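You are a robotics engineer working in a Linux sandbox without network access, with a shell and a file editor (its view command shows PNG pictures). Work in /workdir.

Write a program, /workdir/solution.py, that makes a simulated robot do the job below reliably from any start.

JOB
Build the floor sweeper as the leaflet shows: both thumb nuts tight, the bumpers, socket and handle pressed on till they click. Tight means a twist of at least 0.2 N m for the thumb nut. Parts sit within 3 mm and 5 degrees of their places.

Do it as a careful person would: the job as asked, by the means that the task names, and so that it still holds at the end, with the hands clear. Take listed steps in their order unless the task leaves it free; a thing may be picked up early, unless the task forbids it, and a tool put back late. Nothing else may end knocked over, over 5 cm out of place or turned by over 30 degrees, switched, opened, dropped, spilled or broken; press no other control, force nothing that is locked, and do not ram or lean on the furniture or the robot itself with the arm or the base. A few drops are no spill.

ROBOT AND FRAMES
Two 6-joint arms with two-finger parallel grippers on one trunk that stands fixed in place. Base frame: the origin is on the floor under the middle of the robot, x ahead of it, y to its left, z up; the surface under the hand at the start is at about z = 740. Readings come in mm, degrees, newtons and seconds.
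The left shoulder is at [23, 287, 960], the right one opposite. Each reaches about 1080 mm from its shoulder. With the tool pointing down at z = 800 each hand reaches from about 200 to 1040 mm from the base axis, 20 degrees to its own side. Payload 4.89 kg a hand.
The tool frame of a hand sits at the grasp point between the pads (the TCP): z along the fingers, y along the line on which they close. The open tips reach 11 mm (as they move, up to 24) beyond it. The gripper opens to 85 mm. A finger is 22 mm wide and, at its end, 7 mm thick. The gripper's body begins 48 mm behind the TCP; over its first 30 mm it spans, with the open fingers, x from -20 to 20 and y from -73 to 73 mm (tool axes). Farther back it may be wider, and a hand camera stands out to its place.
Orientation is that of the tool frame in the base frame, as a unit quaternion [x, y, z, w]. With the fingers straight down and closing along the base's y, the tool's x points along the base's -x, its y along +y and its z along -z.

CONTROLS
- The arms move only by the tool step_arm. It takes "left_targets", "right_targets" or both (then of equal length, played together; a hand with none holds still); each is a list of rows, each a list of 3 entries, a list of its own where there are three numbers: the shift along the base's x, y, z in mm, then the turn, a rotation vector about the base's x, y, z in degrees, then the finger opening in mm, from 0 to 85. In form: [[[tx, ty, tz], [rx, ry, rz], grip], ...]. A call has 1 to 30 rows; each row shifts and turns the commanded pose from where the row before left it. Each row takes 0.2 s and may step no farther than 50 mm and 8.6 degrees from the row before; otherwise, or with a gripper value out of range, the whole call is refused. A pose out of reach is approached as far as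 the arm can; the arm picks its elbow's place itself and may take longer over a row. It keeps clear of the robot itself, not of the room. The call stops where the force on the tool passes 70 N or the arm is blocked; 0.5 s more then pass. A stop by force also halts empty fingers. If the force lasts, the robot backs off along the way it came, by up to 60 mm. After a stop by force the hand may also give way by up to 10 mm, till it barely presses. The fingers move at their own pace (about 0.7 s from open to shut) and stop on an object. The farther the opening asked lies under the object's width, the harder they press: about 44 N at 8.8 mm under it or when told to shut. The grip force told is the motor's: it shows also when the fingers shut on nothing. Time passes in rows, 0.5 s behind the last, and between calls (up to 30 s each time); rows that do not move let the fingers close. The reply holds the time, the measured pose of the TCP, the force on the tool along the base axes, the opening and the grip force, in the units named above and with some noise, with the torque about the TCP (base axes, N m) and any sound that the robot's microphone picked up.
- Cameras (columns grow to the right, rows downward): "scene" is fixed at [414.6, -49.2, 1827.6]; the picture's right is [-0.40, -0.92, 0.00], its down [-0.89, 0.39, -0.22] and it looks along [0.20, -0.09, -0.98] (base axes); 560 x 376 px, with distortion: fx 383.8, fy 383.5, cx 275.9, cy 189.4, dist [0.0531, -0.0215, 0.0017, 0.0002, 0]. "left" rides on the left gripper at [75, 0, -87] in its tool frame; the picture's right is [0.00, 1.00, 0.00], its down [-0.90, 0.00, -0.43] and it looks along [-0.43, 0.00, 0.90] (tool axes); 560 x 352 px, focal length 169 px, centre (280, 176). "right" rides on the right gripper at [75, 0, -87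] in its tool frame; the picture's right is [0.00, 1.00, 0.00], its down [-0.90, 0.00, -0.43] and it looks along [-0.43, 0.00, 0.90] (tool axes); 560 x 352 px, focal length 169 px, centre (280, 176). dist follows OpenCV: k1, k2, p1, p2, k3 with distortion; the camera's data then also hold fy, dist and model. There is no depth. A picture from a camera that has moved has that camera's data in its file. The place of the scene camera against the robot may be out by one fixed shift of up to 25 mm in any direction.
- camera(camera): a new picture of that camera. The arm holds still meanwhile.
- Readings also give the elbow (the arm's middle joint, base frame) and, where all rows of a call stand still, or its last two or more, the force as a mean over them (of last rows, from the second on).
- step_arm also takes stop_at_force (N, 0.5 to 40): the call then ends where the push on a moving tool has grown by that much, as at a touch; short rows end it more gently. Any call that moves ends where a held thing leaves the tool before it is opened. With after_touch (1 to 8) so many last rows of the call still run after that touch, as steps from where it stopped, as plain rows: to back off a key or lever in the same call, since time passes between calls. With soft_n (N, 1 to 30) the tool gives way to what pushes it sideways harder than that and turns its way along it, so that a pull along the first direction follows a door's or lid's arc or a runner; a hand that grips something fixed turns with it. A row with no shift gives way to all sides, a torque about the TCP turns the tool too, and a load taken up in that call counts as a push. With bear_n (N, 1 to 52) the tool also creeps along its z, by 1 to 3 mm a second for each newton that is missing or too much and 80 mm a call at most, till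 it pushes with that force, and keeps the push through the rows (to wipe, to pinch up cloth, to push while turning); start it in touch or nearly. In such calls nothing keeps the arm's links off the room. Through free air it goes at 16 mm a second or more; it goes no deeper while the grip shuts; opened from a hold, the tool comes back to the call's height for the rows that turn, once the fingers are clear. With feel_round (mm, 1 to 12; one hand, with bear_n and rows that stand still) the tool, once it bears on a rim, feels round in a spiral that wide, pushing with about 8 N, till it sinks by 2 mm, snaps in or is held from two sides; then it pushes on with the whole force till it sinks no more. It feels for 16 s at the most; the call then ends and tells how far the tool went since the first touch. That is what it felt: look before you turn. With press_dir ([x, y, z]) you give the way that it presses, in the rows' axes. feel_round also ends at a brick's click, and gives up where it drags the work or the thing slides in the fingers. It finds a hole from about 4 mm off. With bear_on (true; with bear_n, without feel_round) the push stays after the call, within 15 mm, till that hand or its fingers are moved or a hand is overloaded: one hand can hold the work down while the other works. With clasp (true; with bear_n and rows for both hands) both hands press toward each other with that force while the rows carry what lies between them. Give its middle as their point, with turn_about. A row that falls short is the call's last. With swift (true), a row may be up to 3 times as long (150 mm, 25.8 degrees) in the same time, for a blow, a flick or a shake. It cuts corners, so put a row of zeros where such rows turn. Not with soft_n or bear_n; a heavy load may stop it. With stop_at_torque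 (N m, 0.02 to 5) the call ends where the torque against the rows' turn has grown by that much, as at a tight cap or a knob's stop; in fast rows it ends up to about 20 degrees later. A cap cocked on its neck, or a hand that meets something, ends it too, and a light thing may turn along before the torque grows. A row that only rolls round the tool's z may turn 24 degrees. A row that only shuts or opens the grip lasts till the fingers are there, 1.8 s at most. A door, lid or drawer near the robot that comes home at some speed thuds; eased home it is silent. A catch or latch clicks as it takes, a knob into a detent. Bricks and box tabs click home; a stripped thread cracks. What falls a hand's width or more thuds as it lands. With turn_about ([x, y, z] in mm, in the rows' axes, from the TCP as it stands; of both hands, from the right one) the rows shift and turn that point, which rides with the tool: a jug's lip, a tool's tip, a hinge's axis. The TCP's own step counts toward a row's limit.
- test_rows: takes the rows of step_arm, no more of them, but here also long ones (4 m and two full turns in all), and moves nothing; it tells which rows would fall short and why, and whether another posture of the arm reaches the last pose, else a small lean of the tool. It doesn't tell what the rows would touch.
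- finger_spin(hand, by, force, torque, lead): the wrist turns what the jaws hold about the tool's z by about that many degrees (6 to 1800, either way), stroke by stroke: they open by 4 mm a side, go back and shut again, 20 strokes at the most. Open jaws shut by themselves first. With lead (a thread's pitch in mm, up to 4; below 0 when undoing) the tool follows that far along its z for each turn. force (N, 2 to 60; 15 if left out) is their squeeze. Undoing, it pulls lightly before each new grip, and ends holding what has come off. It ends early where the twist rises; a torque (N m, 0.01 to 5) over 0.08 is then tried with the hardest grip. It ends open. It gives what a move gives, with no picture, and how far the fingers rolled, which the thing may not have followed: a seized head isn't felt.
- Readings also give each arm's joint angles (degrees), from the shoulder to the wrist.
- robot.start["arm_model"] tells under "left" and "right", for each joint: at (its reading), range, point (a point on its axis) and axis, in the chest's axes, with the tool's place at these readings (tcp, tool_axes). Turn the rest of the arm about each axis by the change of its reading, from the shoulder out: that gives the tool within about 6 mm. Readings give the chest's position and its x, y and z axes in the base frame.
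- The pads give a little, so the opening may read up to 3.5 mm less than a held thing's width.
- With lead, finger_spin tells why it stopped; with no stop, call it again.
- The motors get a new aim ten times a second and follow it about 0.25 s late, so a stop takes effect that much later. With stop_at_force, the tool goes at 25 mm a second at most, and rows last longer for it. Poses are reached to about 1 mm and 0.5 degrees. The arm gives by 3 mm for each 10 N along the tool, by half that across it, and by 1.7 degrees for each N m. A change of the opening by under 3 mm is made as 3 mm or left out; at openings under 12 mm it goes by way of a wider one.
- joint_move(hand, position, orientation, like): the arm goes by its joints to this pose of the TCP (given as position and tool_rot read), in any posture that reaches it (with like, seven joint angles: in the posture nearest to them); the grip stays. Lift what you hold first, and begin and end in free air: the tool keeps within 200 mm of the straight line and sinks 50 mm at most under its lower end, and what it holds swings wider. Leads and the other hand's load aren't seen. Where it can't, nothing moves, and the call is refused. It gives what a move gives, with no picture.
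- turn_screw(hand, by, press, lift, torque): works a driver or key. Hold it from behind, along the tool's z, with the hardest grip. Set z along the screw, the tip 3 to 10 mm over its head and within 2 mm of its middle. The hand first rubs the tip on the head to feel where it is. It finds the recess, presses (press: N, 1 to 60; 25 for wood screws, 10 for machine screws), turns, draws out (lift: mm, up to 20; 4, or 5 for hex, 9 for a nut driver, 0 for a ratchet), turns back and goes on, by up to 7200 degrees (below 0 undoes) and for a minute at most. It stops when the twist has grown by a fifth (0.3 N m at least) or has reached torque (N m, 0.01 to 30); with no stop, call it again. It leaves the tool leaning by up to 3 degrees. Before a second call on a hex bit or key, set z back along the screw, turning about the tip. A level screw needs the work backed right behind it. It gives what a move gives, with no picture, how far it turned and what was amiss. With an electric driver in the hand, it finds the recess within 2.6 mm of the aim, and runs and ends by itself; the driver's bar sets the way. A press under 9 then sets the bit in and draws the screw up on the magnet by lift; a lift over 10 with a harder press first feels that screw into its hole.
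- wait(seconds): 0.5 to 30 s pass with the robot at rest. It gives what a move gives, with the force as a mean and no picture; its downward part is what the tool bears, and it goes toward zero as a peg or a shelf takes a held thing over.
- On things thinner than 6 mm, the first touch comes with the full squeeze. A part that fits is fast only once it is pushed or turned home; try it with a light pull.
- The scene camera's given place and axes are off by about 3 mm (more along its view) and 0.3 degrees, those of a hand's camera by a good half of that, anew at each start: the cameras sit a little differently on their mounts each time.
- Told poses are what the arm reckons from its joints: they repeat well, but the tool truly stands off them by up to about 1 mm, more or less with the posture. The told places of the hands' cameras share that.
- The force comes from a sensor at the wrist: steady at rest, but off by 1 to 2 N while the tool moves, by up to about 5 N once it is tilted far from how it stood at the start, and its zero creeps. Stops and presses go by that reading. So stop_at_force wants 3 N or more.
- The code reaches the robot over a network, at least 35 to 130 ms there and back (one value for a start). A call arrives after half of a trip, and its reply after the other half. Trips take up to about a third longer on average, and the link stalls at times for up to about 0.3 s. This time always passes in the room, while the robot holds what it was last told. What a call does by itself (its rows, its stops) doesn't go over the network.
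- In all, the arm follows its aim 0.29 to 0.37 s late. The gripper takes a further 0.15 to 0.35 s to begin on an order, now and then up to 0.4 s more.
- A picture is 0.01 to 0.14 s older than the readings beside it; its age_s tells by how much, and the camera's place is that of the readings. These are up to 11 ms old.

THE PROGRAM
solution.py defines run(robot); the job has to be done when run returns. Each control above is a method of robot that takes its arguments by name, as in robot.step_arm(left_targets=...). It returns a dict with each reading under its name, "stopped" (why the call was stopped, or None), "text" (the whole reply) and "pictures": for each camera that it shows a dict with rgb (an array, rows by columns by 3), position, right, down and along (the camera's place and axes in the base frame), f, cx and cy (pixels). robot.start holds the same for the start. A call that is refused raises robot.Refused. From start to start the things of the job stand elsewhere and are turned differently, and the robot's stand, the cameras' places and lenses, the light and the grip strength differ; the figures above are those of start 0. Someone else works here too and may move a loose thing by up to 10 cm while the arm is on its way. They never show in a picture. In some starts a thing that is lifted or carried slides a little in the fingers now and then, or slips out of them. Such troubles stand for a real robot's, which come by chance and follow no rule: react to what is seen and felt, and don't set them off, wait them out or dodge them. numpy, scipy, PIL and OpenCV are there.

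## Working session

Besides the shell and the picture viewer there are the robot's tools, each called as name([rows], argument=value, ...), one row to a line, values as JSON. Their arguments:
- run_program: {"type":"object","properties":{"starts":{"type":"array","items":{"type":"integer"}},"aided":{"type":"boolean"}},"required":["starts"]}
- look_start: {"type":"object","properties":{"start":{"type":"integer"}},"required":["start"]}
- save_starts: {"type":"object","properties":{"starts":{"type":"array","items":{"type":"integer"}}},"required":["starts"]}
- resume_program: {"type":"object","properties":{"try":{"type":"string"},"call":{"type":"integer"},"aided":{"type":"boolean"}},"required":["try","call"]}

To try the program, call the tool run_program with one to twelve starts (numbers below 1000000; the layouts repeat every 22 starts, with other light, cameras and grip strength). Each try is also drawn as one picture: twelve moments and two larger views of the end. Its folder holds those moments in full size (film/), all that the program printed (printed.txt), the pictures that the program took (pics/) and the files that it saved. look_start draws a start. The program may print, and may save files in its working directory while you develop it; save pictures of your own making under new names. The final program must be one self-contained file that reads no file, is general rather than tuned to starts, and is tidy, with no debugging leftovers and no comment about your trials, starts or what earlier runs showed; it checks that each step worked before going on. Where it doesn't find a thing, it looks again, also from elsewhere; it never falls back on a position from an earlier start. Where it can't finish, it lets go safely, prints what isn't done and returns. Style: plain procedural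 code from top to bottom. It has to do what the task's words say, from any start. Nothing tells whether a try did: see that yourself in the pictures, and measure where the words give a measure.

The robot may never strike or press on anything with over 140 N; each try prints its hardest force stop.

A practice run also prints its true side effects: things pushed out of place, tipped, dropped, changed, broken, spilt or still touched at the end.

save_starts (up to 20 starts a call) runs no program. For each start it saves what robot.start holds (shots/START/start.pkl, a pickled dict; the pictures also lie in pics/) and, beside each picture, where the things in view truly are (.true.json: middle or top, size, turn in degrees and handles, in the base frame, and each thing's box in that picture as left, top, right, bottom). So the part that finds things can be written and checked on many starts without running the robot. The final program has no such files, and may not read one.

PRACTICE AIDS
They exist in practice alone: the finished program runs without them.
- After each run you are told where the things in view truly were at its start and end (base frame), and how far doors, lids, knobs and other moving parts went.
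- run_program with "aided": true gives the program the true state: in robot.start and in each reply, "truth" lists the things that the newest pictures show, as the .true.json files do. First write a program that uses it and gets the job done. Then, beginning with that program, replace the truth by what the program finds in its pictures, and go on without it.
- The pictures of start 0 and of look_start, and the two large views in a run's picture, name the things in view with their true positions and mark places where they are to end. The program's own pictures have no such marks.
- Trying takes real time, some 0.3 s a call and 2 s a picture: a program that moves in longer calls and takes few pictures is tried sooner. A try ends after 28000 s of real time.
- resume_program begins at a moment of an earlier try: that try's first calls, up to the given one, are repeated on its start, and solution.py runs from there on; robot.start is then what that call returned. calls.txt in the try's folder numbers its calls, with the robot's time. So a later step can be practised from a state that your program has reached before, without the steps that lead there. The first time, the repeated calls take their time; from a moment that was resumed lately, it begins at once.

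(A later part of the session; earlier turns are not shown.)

```bash
cd /workdir && sed -n 280,330p src/20_vision.py; sed -n 1,16p src/30_world.py; cat src/40_arms.py
```

```text
        inside = outline_mask(view, [(shape, place)], 2)
        ring = (cv2.dilate(inside.astype(np.uint8), np.ones((5, 5), np.uint8)) > 0) & ~inside
        spill.extend(table[ring][:, own].max(axis=1) > 0.3)
    return max(0.1, 1 - 2 * np.mean(spill)) if spill else 0.0


def jostled(places, pivots, spread):
    """Poses moved at random along and about the axes of their pivots."""
    noise = RANDOM.normal(size=(len(places), 6)) * spread
    moves = np.tile(np.eye(4), (len(places), 1, 1))
    moves[:, :3, 3], moves[:, :3, :3] = noise[:, :3], Rotation.from_rotvec(noise[:, 3:], degrees=True).as_matrix()
    return pivots @ moves @ np.linalg.inv(pivots) @ places


def fit_and_rate(views, tables, shape, guess, leeway, others, reaches=(4, 2.5, 1.5), pivot=None):
    """A pose refined by the edges, and its merit by edges and paints."""
    place, share = fit_edges(views, shape, guess, leeway, others, reaches, pivot)
    return place, share * (0.5 + 0.5 * paint_score(views, tables, shape, place[None], 400)[1][0])


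def search_pose(views, tables, shape, places, leeway, others, pivot=None, tries=5):
    """Climbs from the best of many guesses, first by paint and then by edges; gives a pose and its merit."""
    places = places[np.argsort(-paint_score(views, tables, shape, places, 100)[0])]
    best = (places[0], 0.0)
    for _ in range(tries):
        place = places[0]
        differs = np.linalg.norm(places[:, :3, 2] - place[:3, 2], axis=1) > 0.4
        differs |= np.linalg.norm(places[:, :3, 3] - place[:3, 3], axis=1) > 6
        if shape["radius"] > 60:
            differs |= places[:, :3, 0] @ place[:3, 0] < 0.9
        for scale in (1, 0.7, 0.5, 0.35, 0.2, 0.12):
            centre = pose(apply(place, shape["middle"])) if pivot is None else pivot
            near = jostled(np.tile(place, (50, 1, 1)), centre, np.multiply(leeway, scale))
            near[0] = place
            place = near[np.argmax(paint_score(views, tables, shape, near, 400)[0])]
        place, merit = fit_and_rate(views, tables, shape, place, leeway, others, pivot=pivot)
        if merit > best[1]:
            best = (place, merit)
        places = places[differs]
        if not len(places):
            break
    return best


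# ---------------------------------------------------------------- what lies on the bench

ROOM = {"bench": 740.0, "clutter": None}
THINGS = []
MAP_CORNER, MAP_SIZE, CELL = np.array([200.0, -900.0]), (500, 900), 2.0
VOXEL, TALLEST, NEAREST, STATION = 6.0, 300.0, 280.0, 600.0
FLAT = (6, 6, 0.02, 0.005, 0.005, 4)
FREE = (4, 4, 4, 15, 15, 15)
LONG = (6, 6, 4, 5, 5, 5)
FAR_FIT, GOOD_FIT = 0.2, 0.3
UPRIGHT, ON_SIDE = (0, 0), (90, 90)
GROUPS = (["chassis"], ["cover"], ["pan"], ["socket"], ["roller"], ["comb"], ["handle"], ["wheel", "nut", "bumper"])
# What gives a part away: its paints, the size of its blob and, for each height of that, how its axis may lean.
SIGNS = {"chassis": ((GREY,), 65, {15: [UPRIGHT]}),
         "cover": ((RED,), 50, {16: [UPRIGHT]}),
         "pan": ((BLUE,), 26, {16: [UPRIGHT, ON_SIDE, (140, 170)]}),
# ---------------------------------------------------------------- the arms

ROBOT = {}
ARMS = {hand: {"side": side, "held": None} for hand, side in zip(HANDS, (1, -1))}
DOWN = np.diag([-1.0, 1.0, -1.0])
CAMERA = np.array([75.0, 0.0, -87.0])
UPPER_ARM, FOREARM, WRIST_ASIDE, WRIST_LINK, WRIST_TO_TCP = 425.0, 392.2, 134.0, 100.0, 242.1
HAND_BALLS = np.array([[84, 0, -101, 31], [50, 0, -120, 22], [0, 0, -105, 41], [0, 0, -145, 43],
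                       [0, 0, -190, 45], [0, 0, -242, 50], [0, 0, -275, 48]], float)
ROLL_LIMIT = 168


def other(hand):
    return HANDS[1 - HANDS.index(hand)]


def require(condition, trouble):
    if not condition:
        raise RuntimeError(trouble)


def take_readings(reply):
    for hand, arm in ARMS.items():
        arm["tool"] = pose(reply[f"{hand}_position"], Rotation.from_quat(reply[f"{hand}_tool_rot"]).as_matrix())
        arm["gap"] = float(np.clip(reply[f"{hand}_finger_gap"], 0, 85))
        arm["force"] = np.array(reply[f"{hand}_force"], float)
        if "aim" not in arm or np.any(np.greater(apart(arm["aim"], arm["tool"]), (1.3, 0.6))):
            arm["aim"] = arm["tool"]
    for hand, arm in ARMS.items():
        if arm["held"]:
            arm["held"]["pose"] = arm["tool"] @ arm["hold"]
            if arm["gap"] < arm["width"] / 3:
                give_up_hold(hand)
    return reply


def give_up_hold(hand):
    """Notes that the fingers are empty; the part is expected on the bench under them."""
    thing, ARMS[hand]["held"] = ARMS[hand]["held"], None
    spot = middle_of(thing)
    thing["pose"] = shifted(thing["pose"], Z * (ROOM["bench"] + support_height(spot) + 12 - spot[2]))
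    raise RuntimeError(f"the {thing['kind']} is no longer in the fingers")


def wrist_axes(hand, places, alongs):
    """The wrist point, the normal of the arm's plane and the direction of the wrist link."""
    arm = ARMS[hand]
    wrist = places - WRIST_TO_TCP * alongs
    out = wrist - arm["base"]
    swing = np.arctan2(out[:, 1], out[:, 0]) + arm["side"] * np.arcsin(
        WRIST_ASIDE / np.maximum(np.hypot(out[:, 0], out[:, 1]), WRIST_ASIDE))
    normal = np.column_stack([-np.sin(swing), np.cos(swing), np.zeros(len(swing))])
    return wrist, normal, np.cross(alongs, normal)


def roll_of(hand, tools):
    link = wrist_axes(hand, tools[:, :3, 3], tools[:, :3, 2])[2]
    return np.degrees(np.arctan2(-np.sum(link * tools[:, :3, 1], axis=1), -np.sum(link * tools[:, :3, 0], axis=1)))


def posture(hand, tools):
    """For each tool pose, how much reach the arm has to spare, and balls (x, y, z, radius) that cover it."""
    arm = ARMS[hand]
    wrist, normal, link = wrist_axes(hand, tools[:, :3, 3], tools[:, :3, 2])
    knuckle, inward = wrist - WRIST_LINK * unit(link), -arm["side"] * normal
    end = knuckle - (WRIST_ASIDE - 7) * inward
    span = np.linalg.norm(end - arm["base"], axis=1, keepdims=True)
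    line = (end - arm["base"]) / span
    ahead = np.minimum((span ** 2 + UPPER_ARM ** 2 - FOREARM ** 2) / (2 * span), UPPER_ARM)
    elbow = arm["base"] + ahead * line + np.sqrt(UPPER_ARM ** 2 - ahead ** 2) * np.cross(line, normal)
    centres = [tools[:, :3, :3] @ ball[:3] + tools[:, :3, 3] for ball in HAND_BALLS]
    centres += [(wrist + knuckle) / 2, knuckle, knuckle - 25 * unit(link), (knuckle + end) / 2, end - 25 * inward]
    forearm = [end + (elbow - end) * k / 6 for k in range(7)]
    centres += forearm + [elbow + 131 * inward + (arm["base"] - elbow) * k / 5 for k in range(6)]
    radii = np.concatenate([HAND_BALLS[:, 3], [45, 50, 48, 48, 48], [55] * 7, [75] * 6])
    balls = np.dstack([np.stack(centres, axis=1), np.tile(radii, (len(tools), 1))])
    folded = np.linalg.norm(balls[:, :3, None, :3] - balls[:, None, -13:, :3], axis=3).min(axis=(1, 2)) < 115
    awkward = folded | (span[:, 0] < 230) | (np.linalg.norm(link, axis=1) < 0.35)
    awkward |= np.abs(roll_of(hand, tools)) > ROLL_LIMIT
    return np.where(awkward, -100.0, UPPER_ARM + FOREARM - 12 - span[:, 0]), balls


def between(hand, start, goal, fractions):
    """Tool poses on a straight line; the wrist rolls the way round that its range allows."""
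    fractions = np.asarray(fractions, float)[:, None]
    tools = np.tile(np.eye(4), (len(fractions), 1, 1))
    tools[:, :3, 3] = start[:3, 3] + fractions * (goal[:3, 3] - start[:3, 3])
    lean = turn_of(turn_onto(start[:3, 2], goal[:3, 2]))
    tools[:, :3, 2] = Rotation.from_rotvec(fractions * lean, degrees=True).apply(start[:3, 2].copy())
    first, last = np.radians(roll_of(hand, np.array([start, goal])))
    roll = first + fractions * (last - first)
    link = unit(wrist_axes(hand, tools[:, :3, 3], tools[:, :3, 2])[2])
    tools[:, :3, 0] = np.sin(roll) * np.cross(tools[:, :3, 2], link) - np.cos(roll) * link
    tools[:, :3, 1] = np.cross(tools[:, :3, 2], tools[:, :3, 0])
    if abs(last - first) < 1 and apart(start, goal)[1] < 30:
        turns = Rotation.from_rotvec(fractions * offset_of(goal, start)[3:], degrees=True)
        tools[:, :3, :3] = turns.as_matrix() @ start[:3, :3]
    return tools


def way_length(hand, start, goal):
    """The length of a move in mm, a degree of turn counting as 6."""
    tools = between(hand, start, goal, np.linspace(0, 1, 13))
    return 12 * max(max(far, 6 * turned) for far, turned in map(apart, tools[:-1], tools[1:]))


def room_around(points, but=(), limit=90):
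    """The distance of each point from the bench and all that stands on it, up to a limit."""
    flat = points.reshape(-1, 3)
    room = np.minimum(flat[:, 2] - ROOM["bench"], limit)
    if ROOM["clutter"] is not None:
        cells = (flat - [*MAP_CORNER, ROOM["bench"]]) / VOXEL
        room = np.minimum(room, ndimage.map_coordinates(ROOM["clutter"], cells.T, order=1, mode="nearest"))
    squares = np.sum(flat * flat, axis=1)
    for shape, place in bodies(*but, *(arm["held"] for arm in ARMS.values())):
        middle = apply(place, shape["middle"])
        near = np.flatnonzero(squares - 2 * (flat @ middle) + middle @ middle < (shape["radius"] + limit) ** 2)
        local = apply(inverse(place), flat[near])
        beyond = np.linalg.norm(np.maximum(np.abs(local - shape["middle"]) - shape["half"], 0), axis=1)
        close = beyond < room[near]
        if close.any():
            exact = distance_to(shape, local[close])
            room[near[close]] = np.minimum(room[near[close]], np.maximum(exact, np.where(exact > 0, beyond[close], exact)))
    return room.reshape(points.shape[:-1])


def carried(tools, points):
    return np.einsum("nij,kj->nki", tools[:, :3, :3], points) + tools[:, None, :3, 3]


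def room_between_hands(tools, gap, there_gap):
    """The room between two hands, for poses of the one in the tool frame of the other."""
    mine, theirs = fingers_model(round(gap)), fingers_model(round(there_gap))
    tips = mine["hull"][mine["hull"][:, 2] > tip_of(gap) - 22]
    points = carried(tools, np.vstack([mine["corners"], tips[::3]]))
    back = carried(np.linalg.inv(tools), theirs["corners"])
    balls, radii = carried(tools, HAND_BALLS[:4, :3]), HAND_BALLS[:4, 3]
    return np.min([distance_to(theirs, points.reshape(-1, 3)).reshape(len(tools), -1).min(axis=1),
                   np.min(np.linalg.norm(points[:, :, None] - HAND_BALLS[:4, :3], axis=3) - radii, axis=(1, 2)) - 5,
                   np.min(np.linalg.norm(back[:, :, None] - HAND_BALLS[:4, :3], axis=3) - radii, axis=(1, 2)) - 5,
                   np.min(np.linalg.norm(balls[:, :, None] - HAND_BALLS[:4, :3], axis=3) - radii - radii[:, None],
                          axis=(1, 2)) - 12], axis=0)


def room_between(hand, tools, gap, there, there_gap):
    """For each tool pose, the room between this arm and the other one, with its tool there."""
    balls, theirs = posture(hand, tools)[1], posture(other(hand), there[None])[1][0]
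    far = np.linalg.norm(balls[:, :, None, :3] - theirs[:, :3], axis=3) - balls[:, :, None, 3] - theirs[:, 3]
    room = np.min([far.min(axis=(1, 2)) - 12,
                   np.min(np.linalg.norm(balls[:, 4:, :3] - there[:3, 3], axis=2) - balls[:, 4:, 3], axis=1) - 70,
                   np.min(np.linalg.norm(theirs[4:, :3] - tools[:, None, :3, 3], axis=2) - theirs[4:, 3], axis=1) - 70],
                  axis=0)
    return np.minimum(room, room_between_hands(inverse(there) @ tools, gap, there_gap)) if room.min() < 220 else room


def clearance(hand, tools, gap, but=(), fine=False, laden=False, alone=False):
    """For each tool pose, the least room round the fingers and the arm; below zero also when out of reach."""
    arm, twin = ARMS[hand], ARMS[other(hand)]
    spare, balls = posture(hand, tools)
    if spare.min() < 0:
        return np.minimum(spare, 0) - 50
    fingers = fingers_model(round(gap))
    points = [fingers["corners"], fingers["hull"][::9]]
    if fine:
        points.append(fingers["hull"][fingers["hull"][:, 2] > tip_of(gap) - 22])
    if laden and arm["held"]:
        points.append(apply(arm["hold"], arm["held"]["shape"]["hull"][::3]))
    room = np.minimum(room_around(carried(tools, np.vstack(points)), but, 10 if fine else 30).min(axis=1),
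                      np.min(room_around(balls[:, :-6, :3], but) - balls[:, :-6, 3], axis=1) - 4)
    return room if alone else np.minimum(room, room_between(hand, tools, gap, twin["tool"], twin["gap"]))


def send(hand, tools, grip=None, **options):
    """Steps through tool poses, and gives the last reply."""
    arm = ARMS[hand]
    arm["grip"] = arm["grip"] if grip is None else float(np.clip(grip, 0, 85))
    for begin in range(0, len(tools), 30):
        batch = list(tools[begin:begin + 30])
        steps = [offset_of(to, since) for since, to in zip([tools[begin - 1] if begin else arm["aim"]] + batch, batch)]
        rows = [[step[:3].tolist(), step[3:].tolist(), arm["grip"]] for step in steps]
        arm["aim"] = batch[-1]
        reply = take_readings(ROBOT["link"].step_arm(**{f"{hand}_targets": rows}, **options))
        if reply["stopped"]:
            break
    return reply


def glide(hand, goals, grip=None):
    """Moves along straight legs, easing into and out of each one."""
    tools, start = [], ARMS[hand]["aim"]
    for goal in goals:
        steps = np.linspace(0, 1, 3 + int(way_length(hand, start, goal) / 30))[1:]
        tools.extend(between(hand, start, goal, steps ** 2 * (3 - 2 * steps)))
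        start = goal
    stopped = send(hand, tools, grip)["stopped"]
    require(not stopped, f"a move was stopped: {stopped}")


def feel(hand, goal, force, step=5.0):
    """Moves slowly and stops at a touch; tells whether the way was free."""
    start = ARMS[hand]["aim"]
    steps = np.linspace(0, 1, 2 + int(way_length(hand, start, goal) / step))[1:]
    return send(hand, between(hand, start, goal, steps), stop_at_force=force)["stopped"] is None


def settle(hand, goal):
    """Moves to a near pose and trims what the joints' friction leaves over."""
    arm = ARMS[hand]
    glide(hand, [goal])
    for _ in range(2):
        error = offset_of(arm["tool"], goal)
        if np.linalg.norm(error[:3]) < 0.5 and np.linalg.norm(error[3:]) < 0.25:
            break
        arm["aim"] = nudged(goal, error * (1 if np.linalg.norm(error[:3]) > 1.3 else 0.5))
        send(hand, [goal] * 2)


def set_fingers(hand, opening):
    send(hand, [ARMS[hand]["aim"]] * 3, opening)


def backed(tool, distance):
    return shifted(tool, -distance * tool[:3, 2])


def raised(hand, tool, height):
    """A pose lifted till the fingers and their load are that high, and drawn in as far as the reach demands."""
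    arm = ARMS[hand]
    low = tool[2, 3] - 25
    if arm["held"]:
        low = min(low, apply(tool @ arm["hold"], arm["held"]["shape"]["corners"])[:, 2].min())
    tool = shifted(tool, Z * max(0, ROOM["bench"] + height - low))
    spare = posture(hand, tool[None])[0][0]
    return shifted(tool, unit((tool[:3, 3] - arm["base"]) * [1, 1, 0]) * min(0, 1.3 * spare - 3) * (spare != -100))


def route(hand, goal, gap):
    """Corners of a free way to a pose, as low as may be, or None."""
    start = ARMS[hand]["aim"]
    gaps = {round(gap), round(ARMS[hand]["gap"])}
    ends = [min(clearance(hand, end[None], g, laden=True)[0] for g in gaps) for end in (start, goal)]
    heights = [0] * (apart(start, goal)[0] < 90) + [70, 110, 170, 250, 330]
    for attempt in range(150):
        height = heights[attempt] if attempt < len(heights) else RANDOM.uniform(70, 330)
        corners = [start, goal]
        if attempt >= len(heights):
            corners = [shifted(backed(end, RANDOM.uniform(0, 120)), RANDOM.normal(size=3) * [40, 40, 0]) for end in corners]
            middle = between(hand, *corners, [RANDOM.uniform(0.2, 0.8)])[0]
            corners.insert(1, shifted(middle, [RANDOM.uniform(-250, 50), RANDOM.normal() * 100, 0]))
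        corners = [raised(hand, corner, height) for corner in corners] + [goal]
        wanted = max(6.0, 25 - attempt / 4)
        for a, b in zip([start] + corners, corners):
            tools = between(hand, a, b, np.linspace(0, 1, 2 + int(way_length(hand, a, b) / 18))[1:])
            need = wanted
            for end, room in zip((start, goal), ends):
                gone = np.linalg.norm(tools[:, :3, 3] - end[:3, 3], axis=1)
                need = np.minimum(need, max(room, -5) - 2 + np.maximum(0, gone - 40) / 6)
            if any(np.any(clearance(hand, tools, g, laden=True) < need) for g in gaps):
                break
        else:
            log("route", hand, attempt, ends)
            return [b for a, b in zip([start] + corners, corners) if b is goal or max(apart(a, b)) > 0.5]
    log("NO ROUTE", hand, start[:3, 3], goal[:3, 3], ends)
    return None


def travel(hand, goal, grip=None):
    """Goes to a pose by a free way; tells whether there was one."""
    corners = route(hand, goal, ARMS[hand]["gap"] if grip is None else grip)
    if corners is None:
        return False
    glide(hand, corners, grip)
    if apart(ARMS[hand]["tool"], goal)[0] > 1.3:
        glide(hand, [goal])
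    return apart(ARMS[hand]["tool"], goal)[0] < 3


def park(hand):
    goal = pose([400, ARMS[hand]["side"] * 560, ROOM["bench"] + 350], DOWN)
    return apart(ARMS[hand]["tool"], goal)[0] < 70 or travel(hand, goal)


def snap(hand):
    picture = ROBOT["link"].camera(camera=hand)["pictures"][hand]
    return make_view(picture, hand, ARMS[hand]["tool"], ARMS[hand]["gap"])


def connect(robot):
    ROBOT["link"] = robot
    take_readings(robot.start)
    for hand, arm in ARMS.items():
        arm["base"] = np.add(robot.start["chest position"], robot.start["arm_model"][hand]["point"][0])
        arm["grip"] = 85.0
        MOUNT[hand] = np.eye(4)
```

```bash
cd /workdir && cat src/50_looking.py src/60_planning.py
```

```text
# ---------------------------------------------------------------- looking

SURVEY = ((560, 420, 0), (560, 100, 0), (760, 120, 70), (800, 330, 100), (800, 480, 100))
ROUND_PINCH = np.array([0.8, 0.3, 0.8, 1.2, 3, 1.2])
FLAT_PINCH = np.array([0.8, 0.05, 0.8, 0.02, 1.5, 0.02])


def survey_views(scatter=0):
    """Pictures of the whole bench, from above everything that stands on it."""
    views, height = [], ROOM["bench"] + 360
    for hand, arm in ARMS.items():
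        travel(hand, pose([*arm["tool"][:2, 3], height], arm["tool"][:3, :3]))
    for hand, arm in ARMS.items():
        park(other(hand))
        for x, y, yaw in SURVEY + RANDOM.uniform(-scatter, 0, (len(SURVEY), 3)):
            if travel(hand, pose([x, arm["side"] * y, height], turn(Z * arm["side"] * yaw) @ DOWN), 85):
                views.append(snap(hand))
    return views


def take_stock():
    """Maps the bench and finds the parts on it; gives the views."""
    views = survey_views()
    map_bench(views)
    find_parts(views, ["chassis"], ROOM["station"])
    for chassis in things("chassis"):
        chassis["pose"] = fit_mounts(views, chassis["shape"], chassis["pose"], FLAT, bodies(chassis), (3, 2, 1.5))
    find_all_parts(views, ROOM["station"], GROUPS[:5])
    map_clutter(views)
    find_boards(views)
    find_racked_parts(views)
    find_all_parts(views, ROOM["station"])
    spread_clutter()
    return views


def nearest_hand(point):
    return "left" if point[1] > 0 else "right"


def look_at(hand, points, taken=(), but=(), roll=None):
    """A close picture of some points from another side than the views taken, in a list that may be empty."""
    middle, count, now = points.mean(axis=0), 500, ARMS[hand]["tool"]
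    tools = np.tile(np.eye(4), (count, 1, 1))
    turns = np.column_stack([RANDOM.uniform(0, 360, count), RANDOM.normal(size=(count, 2)) * 14])
    tools[:, :3, :3] = Rotation.from_euler("zxy", turns, degrees=True).as_matrix() @ DOWN
    sights = np.einsum("nij,nj->ni", tools[:, :3, :3], unit(RANDOM.uniform((-0.5, -0.4, 1), (0, 0.4, 1), (count, 3))))
    far = RANDOM.uniform(135, 260, count) + np.ptp(points[:, 2]) / 3
    tools[:, :3, 3] = middle - far[:, None] * sights - tools[:, :3, :3] @ CAMERA
    x, y, z = np.moveaxis(carried(np.linalg.inv(tools), points) - CAMERA, 2, 0)
    cost = far / 50 + 3 * np.mean((x > 0.33 * z) | (x < -0.7 * z) | (np.abs(y) > 1.1 * z), axis=1)
    cost += np.linalg.norm(tools[:, :3, 3] - now[:3, 3], axis=1) / 400 + 4 * (1 + tools[:, 2, 2])
    rolls = roll_of(hand, tools)
    cost += np.abs(rolls - roll_of(hand, now[None])) / 150 if roll is None else np.abs(rolls - roll) / 25
    cost += 10 * np.maximum(0, sights[:, 2] + 0.9)
    for view in taken:
        cost += 25 * np.maximum(0, sights @ unit(middle - eye_of(view)[:3, 3]) - 0.82)
    gap = ARMS[hand]["gap"] if ARMS[hand]["held"] else 85
    free = (k for k in np.argsort(cost) if clearance(hand, tools[k:k + 1], gap, laden=True)[0] > 18
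            and room_around(middle - np.arange(40, 130, 10)[:, None] * sights[k], but).min() > 5)
    for k in itertools.islice(free, 3):
        if travel(hand, tools[k], None if ARMS[hand]["held"] else 85):
            return [snap(hand)]
    return []


def close_views(hand, thing, count):
    park(other(hand))
    views = []
    for _ in range(count):
        views += look_at(hand, apply(thing["pose"], thing["shape"]["skin"][:60]), views, [thing])
    return views


def refind(thing, views):
    """Fits a part anew at about its place; tells whether it is there."""
    kind, shape, others = thing["kind"], thing["shape"], bodies(thing)
    tables = [paint_table(view, others) for view in views]
    place, merit = search_pose(views, tables, shape, thing["pose"][None], leeway_of(kind), others)
    found = [(place, merit * stands_out(views, tables, shape, place))]
    if found[0][1] < 0.6 or shape["radius"] < 40:
        marked = apply(thing["pose"], shape["skin"][shape["skin_paint"] != STEEL]).mean(axis=0)
        found += [search_spot(views, tables, kind, marked, leans, others, 3) for leans in SIGNS[kind][2].values()]
    place, merit = max(found, key=lambda entry: entry[1])
    log("refind", kind, place[:3, 3], place[:3, 2], [entry[1] for entry in found], "moved", apart(place, thing["pose"])[0])
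    mark("refind", views, kind, place)
    if merit < GOOD_FIT or clashes(kind, place, thing):
        return False
    thing["pose"] = place
    return True


def search_bench(kind, thorough):
    """Looks for a missing part all over the bench, from above or from close by."""
    views = survey_views(60)
    if thorough:
        views, spots = [], map_points(80)[50::90, 45::90][ROOM["station"][50::90, 45::90]]
        for spot in sorted(spots, key=lambda spot: spot[1]):
            park(other(nearest_hand(spot)))
            views += look_at(nearest_hand(spot), spot[None])
    group = next(group for group in GROUPS if kind in group)
    for thing in [thing for name in group for thing in things(name, "loose")]:
        forget(thing)
    find_all_parts(views, ROOM["station"])
    spread_clutter()


def locate(kind):
    """A loose part of a kind, just seen from close by."""
    searches = 0
    for _ in range(8):
        if not things(kind, "loose"):
            require(searches < 2, f"no {kind} was found")
            search_bench(kind, searches > 0)
            searches += 1
            continue
        thing = min(things(kind, "loose"), key=lambda thing: (thing["tries"], middle_of(thing)[0]))
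        spot = middle_of(thing)
        views = close_views(nearest_hand(spot), thing, 2)
        if views and refind(thing, views):
            if np.linalg.norm(middle_of(thing) - spot) < 25:
                return thing
        else:
            forget(thing)
            near = np.linalg.norm(map_points(0)[..., :2] - spot[:2], axis=2) < 150
            if views:
                find_parts(views, [kind], ROOM["station"] & near)
    raise RuntimeError(f"no {kind} was found")


def calibrate(survey):
    """Measures the chassis from close by, and with it how the hand cameras sit; corrects the map by that."""
    chassis, views = locate("chassis"), []
    for hand in HANDS:
        park(other(hand))
        for roll in (-135, -45, 45, 135):
            views += look_at(hand, apply(chassis["pose"], chassis["shape"]["skin"][:60]), views[-1:], [chassis], roll)
    for view in views:
        place, share = fit_edges([view], chassis["shape"], chassis["pose"], LONG, bodies(chassis), (7, 5, 3, 2))
        require(share > GOOD_FIT and apart(place, chassis["pose"])[0] < 10, "the chassis is not where it was")
    chassis["pose"] = fit_mounts(views, chassis["shape"], levelled(chassis["pose"], ROOM["bench"]), FLAT, bodies(chassis))
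    log("mounts", [offset_of(MOUNT[hand], np.eye(4)) for hand in HANDS], chassis["pose"][:3, 3])
    mark("calibrate", views, "chassis", chassis["pose"])
    for thing in THINGS:
        if thing is not chassis:
            seen = [survey[k] for k in best_views(survey, middle_of(thing), 4)]
            leeway = (1, 1, 0.02, 0.005, 0.005, 0.3) if thing["state"] == "fixed" else (1, 1, 1, 1, 1, 1)
            thing["pose"] = fit_edges(seen, thing["shape"], thing["pose"], leeway, bodies(thing), (2, 1.5))[0]
    chassis["state"] = "built"


def sweeper():
    """The part by which the sweeper is best seen."""
    return (things("cover", "built") or things("chassis"))[0]


def move_sweeper(place):
    move = place @ inverse(sweeper()["pose"])
    for thing in THINGS:
        if thing["state"] == "built":
            thing["pose"] = move @ thing["pose"]


def follow_sweeper(views):
    """Corrects the place of the sweeper, which stands loose; tells whether it showed about where it was."""
    lead = sweeper()
    place, share = fit_edges(views, lead["shape"], levelled(lead["pose"], lead["pose"][2, 3]),
                             (4, 4, 0.3, 0.005, 0.005, 2), bodies(lead), (4, 2.5, 1.5, 1.5))
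    log("follow", lead["kind"], offset_of(place, lead["pose"]), share)
    mark("follow", views, lead["kind"], place)
    if share > 0.45:
        move_sweeper(place)
    return share > 0.45


def refind_sweeper(hand):
    """Looks for the sweeper round the place where it stood."""
    lead, views = sweeper(), []
    for _ in range(3):
        views += look_at(hand, apply(lead["pose"], lead["shape"]["skin"][:60] * [1.6, 2, 0] + Z * 60), views)
    others = bodies(*(thing for thing in THINGS if thing["state"] == "built"))
    tables = [paint_table(view, others) for view in views]
    guesses = jostled(np.tile(lead["pose"], (20000, 1, 1)), lead["pose"], (50, 50, 0, 0, 0, 20))
    guesses[0] = lead["pose"]
    place, merit = search_pose(views, tables, lead["shape"], guesses, FLAT, others, tries=8)
    log("refind sweeper", offset_of(place, lead["pose"]), merit)
    require(merit > FAR_FIT, "the sweeper was not found")
    move_sweeper(place)
    require(follow_sweeper(views), "the sweeper was not found")


def check_hold(hand, view, thorough=True):
    """Measures how a part sits in the fingers; keeps the old measure unless this one is clearer or it has slid."""
    arm = ARMS[hand]
    thing, leeway = arm["held"], FLAT_PINCH if arm["width"] < 15 else ROUND_PINCH
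    shape, others, pads = thing["shape"], bodies(thing), backed(arm["tool"], 6 - tip_of(arm["gap"]))
    tables = [paint_table(view, [])]
    unmoved = fit_and_rate([view], tables, shape, thing["pose"], leeway / 10, others, (1.5,), pads)[1]
    found = [fit_and_rate([view], tables, shape, thing["pose"], leeway, others, pivot=pads)]
    if thorough and found[0][1] < 0.7 * max(arm["merit"], 0.7):
        for spread in (3, 7):
            guesses = jostled(np.tile(thing["pose"], (800, 1, 1)), pads, spread * leeway)
            found.append(search_pose([view], tables, shape, guesses, 1.5 * leeway, others, pads, 3))
    place, merit = thing["pose"], 0.0
    for slid, clearness in found:
        if thing["kind"] in ROUND:
            slid = pose(slid[:3, 3], turn_onto(thing["pose"][:3, 2], slid[:3, 2]) @ thing["pose"][:3, :3])
        far, turned = apart(slid @ inverse(thing["pose"]) @ pads, pads)
        clearness /= 1 + (far / 14) ** 2 + (turned / 45) ** 2
        if clearness > merit + 0.1:
            place, merit = slid, clearness
    log("hold", thing["kind"], offset_of(inverse(arm["tool"]) @ place, arm["hold"]), unmoved, [f[1] for f in found], merit > max(GOOD_FIT, min(arm["merit"], unmoved + 0.2)))
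    mark("hold", [view], thing["kind"], place)
    if merit > max(GOOD_FIT, min(arm["merit"], unmoved + 0.2)):
        arm["hold"], arm["merit"], thing["pose"] = inverse(arm["tool"]) @ place, merit, place


# ---------------------------------------------------------------- choosing grasps

# A pinch: a point of the part, the line on which the fingers close, the way they point, how far that may
# swing about the line, the width between the pads, and how far the tips may reach past the point.
ALL_ROUND = range(0, 181, 15)
PINCHES = {
    "roller": [((0, 0, 0), Y, X, (0, -20, 20, -40, 40), 36.4, (8, 5))],
    "wheel": [((13, 0, 0), Z, -X, (0,), 12.6, (5,)), ((0, 0, 0), Y, Z, ALL_ROUND, 38, (7, 4))],
    "comb": [((0, 0, 8), Y, -Z, (0, -15, 15), 3.1, (6,))],
    "pan": [((0, 0, 27), Y, -Z, (0, -15, 15, -30, 30), 6, (6,))],
    "cover": [((0, 0, 27), turn(Z * yaw) @ X, -Z, (0,), 31.4, (8,)) for yaw in range(0, 180, 30)],
    "nut": [((0, 0, 2), Y, -Z, ALL_ROUND, 26.8, (5, 2.5))],
    "bumper": [((0, 0, 0), Y, Z, ALL_ROUND, 27.2, (3.5, 1))],
    "socket": [((0, 0, 12), Y, -Z, ALL_ROUND, 24.2, (7, 3))],
    "handle": [((0, 0, 190), Y, -Z, (0, 20, 40, 60), 21.6, (14,))],
}
# A fit: how far above its seat a part first meets anything, from what height it may fall home,
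# and how far the tool may lean.
FITS = {"roller": (10, 5, 45), "wheel": (14, 3, 40), "comb": (15, 10, 30), "pan": (20, 8, 40), "cover": (31, 2, 30),
        "nut": (15, 0, 9), "bumper": (12, 6, 35), "socket": (18, 8, 62), "handle": (24, 0, 65)}
REVERSIBLE = ("roller", "wheel", "bumper")
STAND_OFF = 45.0


@functools.cache
def grasps_of(kind):
    """All the ways to hold a part: a cost, a width, and tool poses in its frame that are alike by its roundness."""
    spins = np.array([pose(rotation=turn(Z * spin)) for spin in (range(0, 360, 10) if kind in ROUND else [0])])
    grasps = []
    for point, closing, pointing, swings, width, depths in PINCHES[kind]:
        for swing, depth, side in itertools.product(swings, depths, (1, -1)):
            along = turn(closing * swing) @ pointing
            axes = np.column_stack([np.cross(side * closing, along), side * closing, along])
            tool = pose(point + along * (depth - tip_of(width)), axes)
            grasps.append(((depths[0] - depth) / 4, width, spins @ tool))
    return grasps


def pose_cost(hand, tools):
    """How awkward tool poses are; infinite out of reach."""
    spare = posture(hand, tools)[0]
    cost = 3 * (1 + tools[:, 2, 2]) + 0.5 * (roll_of(hand, tools) / ROLL_LIMIT) ** 4 + 5 / np.maximum(spare, 1)
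    return np.where(spare > 0, cost, np.inf)


def room_cost(room):
    return np.where(room > 0.4, np.maximum(0, 2 / (np.abs(room) + 0.5) - 0.2), np.inf)


def plan_placing(hand, thing, hold, width, seat):
    """The best way to put a part on its seat: a cost, the part's pose there, and the height for letting go."""
    kind = thing["kind"]
    entry, fall, lean = FITS[kind]
    turns = itertools.product((0, 180) if kind in REVERSIBLE else [0], range(0, 360, 10 if kind in ROUND else 180))
    places = np.array([seat @ pose(rotation=turn(X * flip) @ turn(Z * spin)) for flip, spin in turns])
    tools = places @ inverse(hold)
    costs = np.where(-tools[:, 2, 2] > np.cos(np.radians(lean)), pose_cost(hand, tools), np.inf)
    best, rises = (np.inf, None, None), np.arange(fall + 1.0)
    for k in np.argsort(costs):
        if costs[k] + 0.05 >= best[0]:
            break
        way = np.array([shifted(tools[k], Z * rise) for rise in (*rises, entry + 40)])
        room = clearance(hand, way, width + 5, [thing], fine=True, alone=True)
        total = costs[k] + rises / 5 + room_cost(np.minimum(room[:-1], room[-1]))
        if total.min() < best[0]:
            best = (total.min(), places[k], rises[total.argmin()])
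    return best


def meeting_pose(giver, taker_tool, spot):
    """A pose of the giving hand in which both tools slope down alike; the taker's tool is given in its frame."""
    across = unit(Z - taker_tool[:3, 2])
    down = unit(Z + taker_tool[:3, 2] - 0.01 * (X - across * across[0]))
    side = -ARMS[giver]["side"] * Y
    return pose(spot, np.column_stack([side, -Z, np.cross(Z, side)]) @ np.array([across, down, np.cross(across, down)]))


def plan_handover(kind, hold, width, onward_costs):
    """The best grasp with which the other hand can take a part over: a cost, a width and a pose in the part's frame."""
    best = (np.inf, None, None)
    for (cost, span, grasps), onward in sorted(zip(grasps_of(kind), onward_costs), key=lambda pair: pair[0][0] + pair[1]):
        if cost + onward + 0.5 < best[0]:
            tools = hold @ grasps
            costs = cost + onward + np.abs(tools[:, 2, 2] + 0.6)
            costs += room_cost(room_between_hands(tools, span + 4, width + 4) - 1)
            if costs.min() < best[0]:
                best = (costs.min(), span, grasps[costs.argmin()])
    return best


def placing_costs(hand, thing, seat):
    return [plan_placing(hand, thing, inverse(grasps[0]), width, seat)[0] for _, width, grasps in grasps_of(thing["kind"])]


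def plan_pick(thing, seat):
    """The best hand, grasp, width and opening for a part, counting what it takes to get it to its seat."""
    kind, ways, best = thing["kind"], [], (np.inf, None)
    direct = {hand: placing_costs(hand, thing, seat) for hand in HANDS}
    for hand in HANDS:
        for (cost, width, grasps), onward in zip(grasps_of(kind), direct[hand]):
            grasps = grasps[(thing["pose"] @ grasps)[:, 2, 2] < -0.3]
            if len(grasps):
                if onward == np.inf:
                    onward = min(9, 1.5 + plan_handover(kind, inverse(grasps[0]), width, direct[other(hand)])[0])
                ways.append((cost + onward + 0.3 * (hand != nearest_hand(middle_of(thing))), hand, grasps, width))
    for skew, slack in ((0, 0), (1, 0), (1.5, 0), (2, 0), (1.5, 2)):
        options = []
        for cost, hand, grasps, width in ways:
            spread = skew * 2.5 * (FLAT_PINCH if width < 15 else ROUND_PINCH) * [1, 0, 0.3, 1, 0.4, 1]
            grasps = jostled(grasps, grasps @ pose(Z * (tip_of(width) - 5)), spread)
            costs = cost + skew + 5 * slack + pose_cost(hand, thing["pose"] @ grasps)
            costs += RANDOM.uniform(0, thing["tries"], len(grasps))
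            options += [(total, hand, grasp, width) for total, grasp in zip(costs, grasps)]
        for cost, hand, grasp, width in sorted(options, key=lambda option: option[0]):
            if cost + 0.05 >= best[0]:
                break
            tool = thing["pose"] @ grasp
            lift = np.array([tool, shifted(tool, Z * 25)])
            shut = slack + clearance(hand, lift, width, [thing], fine=True, alone=True).min()
            way = np.array([backed(tool, back) for back in (0, 10, 25, STAND_OFF)])
            for play, extra in ((14, 0), (7, 0.6)):
                if cost + extra + room_cost(shut) < best[0]:
                    room = min(shut, slack + clearance(hand, way, width + play, [thing], fine=True, alone=True).min())
                    if cost + extra + room_cost(room) < best[0]:
                        best = (cost + extra + room_cost(room), (hand, grasp, width, width + play))
                        log("   pick option", hand, cost, best[0], skew, width, play, room, tool[:3, 2])
    require(best[1], f"the fingers can't get at the {kind}")
    return best[1]
```

```bash
cd /workdir && cat src/70_handling.py src/80_building.py; cat e4.py build.py devhook.py
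```

```text
# ---------------------------------------------------------------- handling

def take(hand, thing, grasp, width):
    """From the stand-off: looks once more, moves in and shuts the fingers on a part."""
    arm, view = ARMS[hand], snap(hand)
    twin = ARMS[other(hand)]
    others = bodies(thing) + [(fingers_model(round(twin["gap"])), twin["tool"])]
    place, merit = fit_and_rate([view], [paint_table(view, others[-1:])], thing["shape"], thing["pose"],
                                (0.7, 0.7, 0.4, 0.6, 0.6, 0.6), others, (3, 2, 1.5))
    log("take", thing["kind"], offset_of(place, thing["pose"]), merit)
    mark("take", [view], thing["kind"], place)
    if merit < FAR_FIT:
        require(twin["held"], f"the {thing['kind']} is not where it was")
        place = thing["pose"]
    goal = place @ grasp
    glide(hand, [backed(goal, 32)])
    if feel(hand, goal, 6):
        settle(hand, goal)
    require(apart(arm["tool"], goal)[0] < 2.5, f"the fingers met something on the way to the {thing['kind']}")
    set_fingers(hand, 0)
    if abs(arm["gap"] - width + 1) > 4:
        set_fingers(hand, width + 14)
        raise RuntimeError(f"the fingers did not shut on the {thing['kind']} as planned")
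    arm.update(held=thing, hold=inverse(grasp), width=width, merit=0.0)


def let_go(hand, play=5):
    arm = ARMS[hand]
    arm["held"] = None
    set_fingers(hand, arm["width"] + play)


def pick_up(thing, seat):
    """Lifts a part off the bench; gives the hand that holds it."""
    try:
        hand, grasp, width, opening = plan_pick(thing, seat)
    finally:
        thing["tries"] += 1
    park(other(hand))
    require(travel(hand, backed(thing["pose"] @ grasp, STAND_OFF), opening), f"no way leads to the {thing['kind']}")
    take(hand, thing, grasp, width)
    glide(hand, [shifted(ARMS[hand]["aim"], Z * 30)])
    check_hold(hand, snap(hand))
    return hand


def free_spots(margin):
    """Points of the bench in reach of both hands, those with much room round them first."""
    points = map_points(0)
    taken = footprints(bodies(*(arm["held"] for arm in ARMS.values())), 0) | (ROOM["height"] > 0)
    room = ndimage.distance_transform_edt(ROOM["station"] & ROOM["top"] & ~taken) * CELL
    merit = np.minimum(room, margin) - np.linalg.norm(points[..., :2] - [560, 0], axis=2) / 8
    return points[::10, ::10].reshape(-1, 3)[np.argsort(-merit[::10, ::10], axis=None)]


def over_bare_bench(hand):
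    """Carries a part to a little above a free spot, the tool leaning as it does."""
    arm = ARMS[hand]
    lowest = apply(arm["held"]["pose"], arm["held"]["shape"]["corners"])[:, 2].min()
    foot = inverse(pose([*middle_of(arm["held"])[:2], lowest - 35])) @ arm["tool"]
    goals = (pose(spot, turn(Z * yaw)) @ foot for spot in free_spots(arm["held"]["shape"]["radius"] + 50)[:40]
             for yaw in (0, 45, -45, 90, -90, 180))
    roomy = (goal for goal in goals if clearance(hand, goal[None], arm["gap"], laden=True)[0] > 20)
    require(any(travel(hand, goal) for goal in itertools.islice(roomy, 3)), "no way leads to a free spot")


def hand_over(giver, seat):
    """Passes a part to the other hand, so that it is held in a way that suits its seat."""
    taker, arm = other(giver), ARMS[giver]
    thing = arm["held"]
    _, width, grasp = plan_handover(thing["kind"], arm["hold"], arm["width"], placing_costs(taker, thing, seat))
    if grasp is None:
        put_down(giver)
        raise RuntimeError(f"the {thing['kind']} has to be taken anew")
    for attempt, spot in enumerate(np.repeat(free_spots(60)[:50], 6, axis=0)):
        tool = meeting_pose(giver, arm["hold"] @ grasp, spot + Z * RANDOM.uniform(70, 90 + 2 * attempt))
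        tool = nudged(tool, RANDOM.normal(size=6) * min(attempt, 20))
        way = np.array([backed(tool @ arm["hold"] @ grasp, back) for back in (0, STAND_OFF)])
        if (clearance(giver, np.array([tool, backed(tool, STAND_OFF)]), arm["width"], laden=True, alone=True).min() > 20
                and clearance(taker, way, width + 14, alone=True).min() > 20
                and room_between(taker, way, width + 4, tool, arm["width"]).min() > 1):
            break
    else:
        raise RuntimeError("the hands have no room to meet")
    log("handover", attempt, tool[:3, 3], tool[:3, 2], way[0][:3, 2])
    require(travel(giver, tool), "no way leads to where the hands meet")
    check_hold(giver, snap(giver))
    require(travel(taker, backed(thing["pose"] @ grasp, STAND_OFF), width + 12), "no way leads to where the hands meet")
    take(taker, thing, grasp, width)
    let_go(giver, 10)
    glide(giver, [backed(arm["aim"], STAND_OFF)])
    check_hold(taker, snap(taker))
    return taker


def put_down(hand):
    """Lays a held part on a free spot of the bench."""
    over_bare_bench(hand)
    feel(hand, shifted(ARMS[hand]["aim"], -Z * 45), 4)
    let_go(hand, 14)
    glide(hand, [backed(ARMS[hand]["aim"], STAND_OFF)])


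# ---------------------------------------------------------------- building

LYING = turn(Y * 90)
STEPS = ([("roller", pose((0, 0, 19.3), LYING))]
         + [("wheel", pose((x, y, 19.3), LYING)) for x in (-84, 84) for y in (-40, 40)]
         + [("comb", pose((0, y, 25))) for y in (-25, 25)]
         + [("pan", pose((0, y, 7))) for y in (-50.3, 50.3)]
         + [("cover", pose((0, 0, WALL_TOP)))]
         + [("nut", pose((x, 0, 50.1))) for x in (-STUD_X, STUD_X)]
         + [("bumper", pose((x, PIN_Y, 16))) for x in (-PIN_X, PIN_X)]
         + [("socket", pose((0, 0, 40))), ("handle", pose((0, 0, 40)))])


def base_of(kind):
    """The pose of the part that takes a part of this kind."""
    return things("cover" if kind in ("socket", "handle") else "chassis")[0]["pose"]


def fetch(kind, seat):
    """Gets a part into a hand that can seat it; gives that hand, the part's pose on its base, and the height for letting go."""
    hand = next((hand for hand in HANDS if ARMS[hand]["held"]), None)
    if hand is None:
        hand = pick_up(locate(kind), base_of(kind) @ seat)
    else:
        park(other(hand))
        over_bare_bench(hand)
        check_hold(hand, snap(hand))
    for _ in range(3):
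        arm = ARMS[hand]
        cost, place, rise = plan_placing(hand, arm["held"], arm["hold"], arm["width"], base_of(kind) @ seat)
        log("placing", hand, cost, rise)
        if cost < np.inf:
            return hand, inverse(base_of(kind)) @ place, rise
        hand = hand_over(hand, base_of(kind) @ seat)
    raise RuntimeError(f"the {kind} can't be held in a way that suits its seat")


def over_seat(hand, seat, height=0):
    """The tool pose in which the held part is that high over its seat."""
    arm = ARMS[hand]
    return shifted(base_of(arm["held"]["kind"]) @ seat @ inverse(arm["hold"]), Z * height)


def sight_seat(hand):
    """Measures the held part and the sweeper in one picture."""
    view = snap(hand)
    check_hold(hand, view, thorough=False)
    return follow_sweeper([view])


def bring_over(hand, seat):
    """Carries a part to a little above its seat, by way of a look straight down at that seat."""
    kind = ARMS[hand]["held"]["kind"]
    height = FITS[kind][0] + 35
    park(other(hand))
    goal = over_seat(hand, seat, height)
    aside = shifted(goal, Z * 15 - goal[:3, 0] * [1, 1, 0] * (120 if kind == "cover" else 45))
    if clearance(hand, aside[None], ARMS[hand]["gap"], laden=True)[0] > 12 and travel(hand, aside):
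        views = [snap(hand)]
    else:
        views = look_at(hand, apply(sweeper()["pose"], sweeper()["shape"]["skin"][:60]))
    for view in views:
        check_hold(hand, view)
    if not follow_sweeper(views):
        refind_sweeper(hand)
    require(travel(hand, over_seat(hand, seat, height - 10)), f"no way leads to the seat of the {kind}")


def height_over(hand, seat):
    thing = ARMS[hand]["held"]
    return thing["pose"][2, 3] - (base_of(thing["kind"]) @ seat)[2, 3]


def way_in(kind, seat, rise):
    """The poses by which a part enters its seat. A comb, whose slots have no lead at their ends, goes in slanting."""
    if kind != "comb":
        return [shifted(seat, Z * (FITS[kind][0] + 3)), shifted(seat, Z * (rise or -1.5))]
    slanting = [seat @ pose(at, turn(Y * 3.5)) for at in ((-1.5, 0, 22), (-1.5, 0, 10.5), (2.5, 0, 10.5))]
    return slanting + [seat @ pose((1.5, 0, min(rise, 8)))]


def lower_in(hand, seat, rise, enough):
    """Lowers a held part into its seat, feeling for the way in, till it is low enough."""
    kind = ARMS[hand]["held"]["kind"]
    entry = FITS[kind][0]
    feel(hand, over_seat(hand, seat, entry + 6), 5)
    for attempt in range(6):
        sight_seat(hand)
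        aside = turn(Z * 137 * attempt) @ X * 0.8 * np.sqrt(attempt)
        first, *rest = (shifted(over_seat(hand, stage), aside) for stage in way_in(kind, seat, rise))
        settle(hand, first)
        for stage in rest:
            if not feel(hand, stage, 7, 3) and ARMS[hand]["tool"][2, 3] > stage[2, 3] + 2:
                break
        log("lowered", kind, attempt, offset_of(inverse(base_of(kind)) @ ARMS[hand]["held"]["pose"], seat), rise, ARMS[hand]["force"])
        if height_over(hand, seat) < enough:
            return
        glide(hand, [shifted(ARMS[hand]["aim"], Z * max(3, entry + 6 - height_over(hand, seat)))])
    raise RuntimeError(f"the {kind} does not go into its seat")


def seat_error(kind, place, seat):
    """How far a part is from its seat, in mm and degrees, symmetry allowed for."""
    local = inverse(base_of(kind) @ seat) @ place
    middle = SHAPES[kind]["middle"]
    lean = angle(local[:3, 2] * (np.sign(local[2, 2]) if kind in REVERSIBLE else 1), Z)
    twist = 0 if kind in ROUND else angle(local[:3, 0] * np.sign(local[0, 0]), X)
    return float(np.linalg.norm(apply(local, middle) - middle)), max(lean, twist)


def touch_top(hand, thing):
    """Sets the shut fingers on top of a part; gives how much higher it stands than its pose says."""
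    arm, top = ARMS[hand], apply(thing["pose"], thing["shape"]["corners"])[:, 2].max()
    tools = np.array([pose([*middle_of(thing)[:2], top + tip_of(0)], turn(Z * yaw) @ DOWN)
                      for yaw in heading(sweeper()["pose"][:3, 0]) + np.arange(0, 360, 30)])
    room = [clearance(hand, tool[None], 0, [thing], fine=True)[0] for tool in tools]
    turning = np.abs(roll_of(hand, tools) - roll_of(hand, arm["tool"][None]))
    tool = tools[np.argmin(pose_cost(hand, tools) + room_cost(np.array(room)) + turning / 200)]
    require(travel(hand, shifted(tool, Z * 18), 0), f"no way leads to the top of the {thing['kind']}")
    set_fingers(hand, 0)
    feel(hand, shifted(tool, -Z * 5), 4, 2.5)
    return arm["tool"][2, 3] - tool[2, 3]


def check_seated(hand, thing, seat):
    """Feels whether a part is down in its place, and counts it as built if it is."""
    kind = thing["kind"]
    thing["pose"] = base_of(kind) @ seat
    proud = touch_top(hand, thing)
    glide(hand, [shifted(ARMS[hand]["aim"], Z * 25)])
    log("SEATED?", kind, proud)
    require(abs(proud) < 2.2, f"the {kind} does not sit in its place")
    thing["state"] = "built"


def lay_in(kind, seat):
    hand, seat, rise = fetch(kind, seat)
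    thing = ARMS[hand]["held"]
    bring_over(hand, seat)
    lower_in(hand, seat, rise, min(rise + 3, 10))
    let_go(hand)
    glide(hand, [backed(ARMS[hand]["aim"], 35)])
    check_seated(hand, thing, seat)


def withdraw():
    """Takes both hands out of whatever they were at."""
    for hand, arm in ARMS.items():
        if clearance(hand, arm["tool"][None], arm["gap"], laden=True)[0] < 15:
            away = shifted(arm["aim"], Z * 30) if arm["held"] else backed(arm["aim"], 40)
            feel(hand, away, 15)


def do_step(kind, seat):
    """Does one step of the leaflet, and tries again after a setback; tells whether it worked."""
    for attempt in range(3):
        try:
            if attempt:
                withdraw()
            lay_in(kind, seat)
            return True
        except (RuntimeError, ROBOT["link"].Refused) as trouble:
            print(f"{kind}: {trouble}")
            log("TROUBLE", kind, trouble)
    return False
def devrun(robot):
    connect(robot); calibrate(take_stock()); _state("stock")
    for kind,seat in STEPS[:10]:
        if not do_step(kind,seat): break
        _state(kind)
"""build.py final | dev [extra.py] [run_dir call]"""
import sys,glob,re,pickle,base64,zlib,ast
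src=''.join(open(f).read() for f in sorted(glob.glob('/workdir/src/*.py'))).rstrip()+'\n'
def trace(d):
    f=open(d+'/trace.pkl','rb'); out=[]
    while True:
        try: out.append(pickle.load(f))
        except Exception: return out
def strip(src):
    lines=src.split('\n'); drop=set()
    for n in ast.walk(ast.parse(src)):
        if isinstance(n,ast.Expr) and isinstance(n.value,ast.Call) and getattr(n.value.func,'id','') in('log','mark','_state'):
            drop|=set(range(n.lineno-1,n.end_lineno))
    return '\n'.join(l for i,l in enumerate(lines) if i not in drop)
if __name__=='__main__':
    a=sys.argv[1:]
    if a[0]=='final': src=strip(src)
    else:
        src='import os\nos.environ["OPENBLAS_NUM_THREADS"]="1"\n'+src+open('/workdir/devhook.py').read()
        if len(a)>2:
            st=[e for e in trace(glob.glob('/workdir/runs/'+a[2]+'*')[0]) if e['what']=='state' and e['n']==int(a[3])][-1]
            src+='\nimport base64,zlib\n_ST=_pk.loads(zlib.decompress(base64.b64decode(%r)))\n'%base64.b64encode(zlib.compress(pickle.dumps(st)))
        if len(a)>1: src+='\n'+open(a[1]).read()
    compile(src,'s','exec'); open('/workdir/solution.py','w').write(src); print(len(src.split('\n')),'lines')

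# ================================================================ DEV
import pickle as _pk, time as _tm, traceback as _tb
np.set_printoptions(precision=2, suppress=True, linewidth=250)
_D = {"n": 0, "clock": 0, "t0": _tm.time()}
_LOG = open("log.txt", "w")
_TR = open("trace.pkl", "wb")
def _fmt(a):
    if isinstance(a, (float, np.floating)): return "%.2f" % a
    if isinstance(a, (list, tuple)): return "(" + " ".join(map(_fmt, a)) + ")"
    return str(a)
def log(*a):
    _LOG.write("[%d %.0fs] " % (_D["n"], _D["clock"]) + " ".join(map(_fmt, a)) + "\n"); _LOG.flush()
def _world():
    return [{k: v for k, v in t.items() if k not in ("shape", "views")} for t in THINGS]
def _dump(**k):
    _pk.dump(k, _TR); _TR.flush()
def _state(tag):
    _dump(what="state", tag=tag, n=_D["n"], things=_world(), mount=dict(MOUNT), cast=dict(CAST),
          room={k: (np.packbits(v), v.shape) if isinstance(v, np.ndarray) and v.dtype == bool else v for k, v in ROOM.items() if k != "clutter"},
          arms={h: {k: v for k, v in a.items() if k != "held"} for h, a in ARMS.items()})
    log("STATE", tag)
def _restore(st):
    THINGS[:] = [dict(t, shape=SHAPES[t["kind"]]) for t in st["things"]]
    MOUNT.update(st["mount"]); CAST.update(st["cast"])
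    for k, v in st["room"].items():
        ROOM[k] = np.unpackbits(v[0])[:v[1][0] * v[1][1]].reshape(v[1]) > 0 if isinstance(v, tuple) else v
    if "height" in ROOM: spread_clutter()
    for h in HANDS: ARMS[h].update(st["arms"][h])
class _Link:
    def __init__(s, r): s.r = r; s.start = r.start; s.Refused = r.Refused
    def __getattr__(s, name):
        def f(**k):
            _D["n"] += 1
            r = getattr(s.r, name)(**k)
            _D["clock"] = r.get("clock", _D["clock"]); _D["last"] = r
            if r.get("truth"): _D["truth"] = r["truth"]
            if name != "camera":
                h = k.get("hand") or ("left" if "left_targets" in k else "right")
                rows = k.get(h + "_targets", [])
                opt = {a: b for a, b in k.items() if not a.endswith("targets")}
                log("   .", name[:4], h, len(rows), rows[-1][2] if rows else "", opt or "", "p", r.get(h + "_position"), "F", r.get(h + "_force"), "T", r.get(h + "_wrist_torque"),
                    "gap", r.get(h + "_finger_gap"), r.get(h + "_finger_force"),
                    " | ".join(l[:260] for l in r["text"].split("\n") if not l.startswith(("left", "right", "clock", "chest"))).replace("the force on the tool changed by as much as was asked; the commanded pose now lies on the row's line, as far along as", "TOUCH"))
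            return r
        return f
_mv = make_view
def make_view(picture, hand, tool, gap):
    v = _mv(picture, hand, tool, gap); v["n"] = _D["n"]
    _dump(what="view", n=_D["n"], hand=hand, tool=tool, gap=gap, picture={k: x for k, x in picture.items() if k != "rgb"}, things=_world(), mount=dict(MOUNT), cast=dict(CAST), truth=_D.get("truth"))
    log("   . view", hand)
    return v
def mark(tag, views, kind, place):
    _dump(what="fit", tag=tag, n=_D["n"], views=[v["n"] for v in views], kind=kind, place=place, things=_world(), mount=dict(MOUNT))
_run = globals().get("run")
def run(robot):
    try:
        (globals().get("devrun") or _run)(_Link(robot))
    except Exception:
        log(_tb.format_exc()); print(_tb.format_exc()[-700:])
    _state("end")
    print("calls", _D["n"], "clock", _D["clock"], "real", round(_tm.time() - _D["t0"]), "cpu", round(_tm.process_time()))
```

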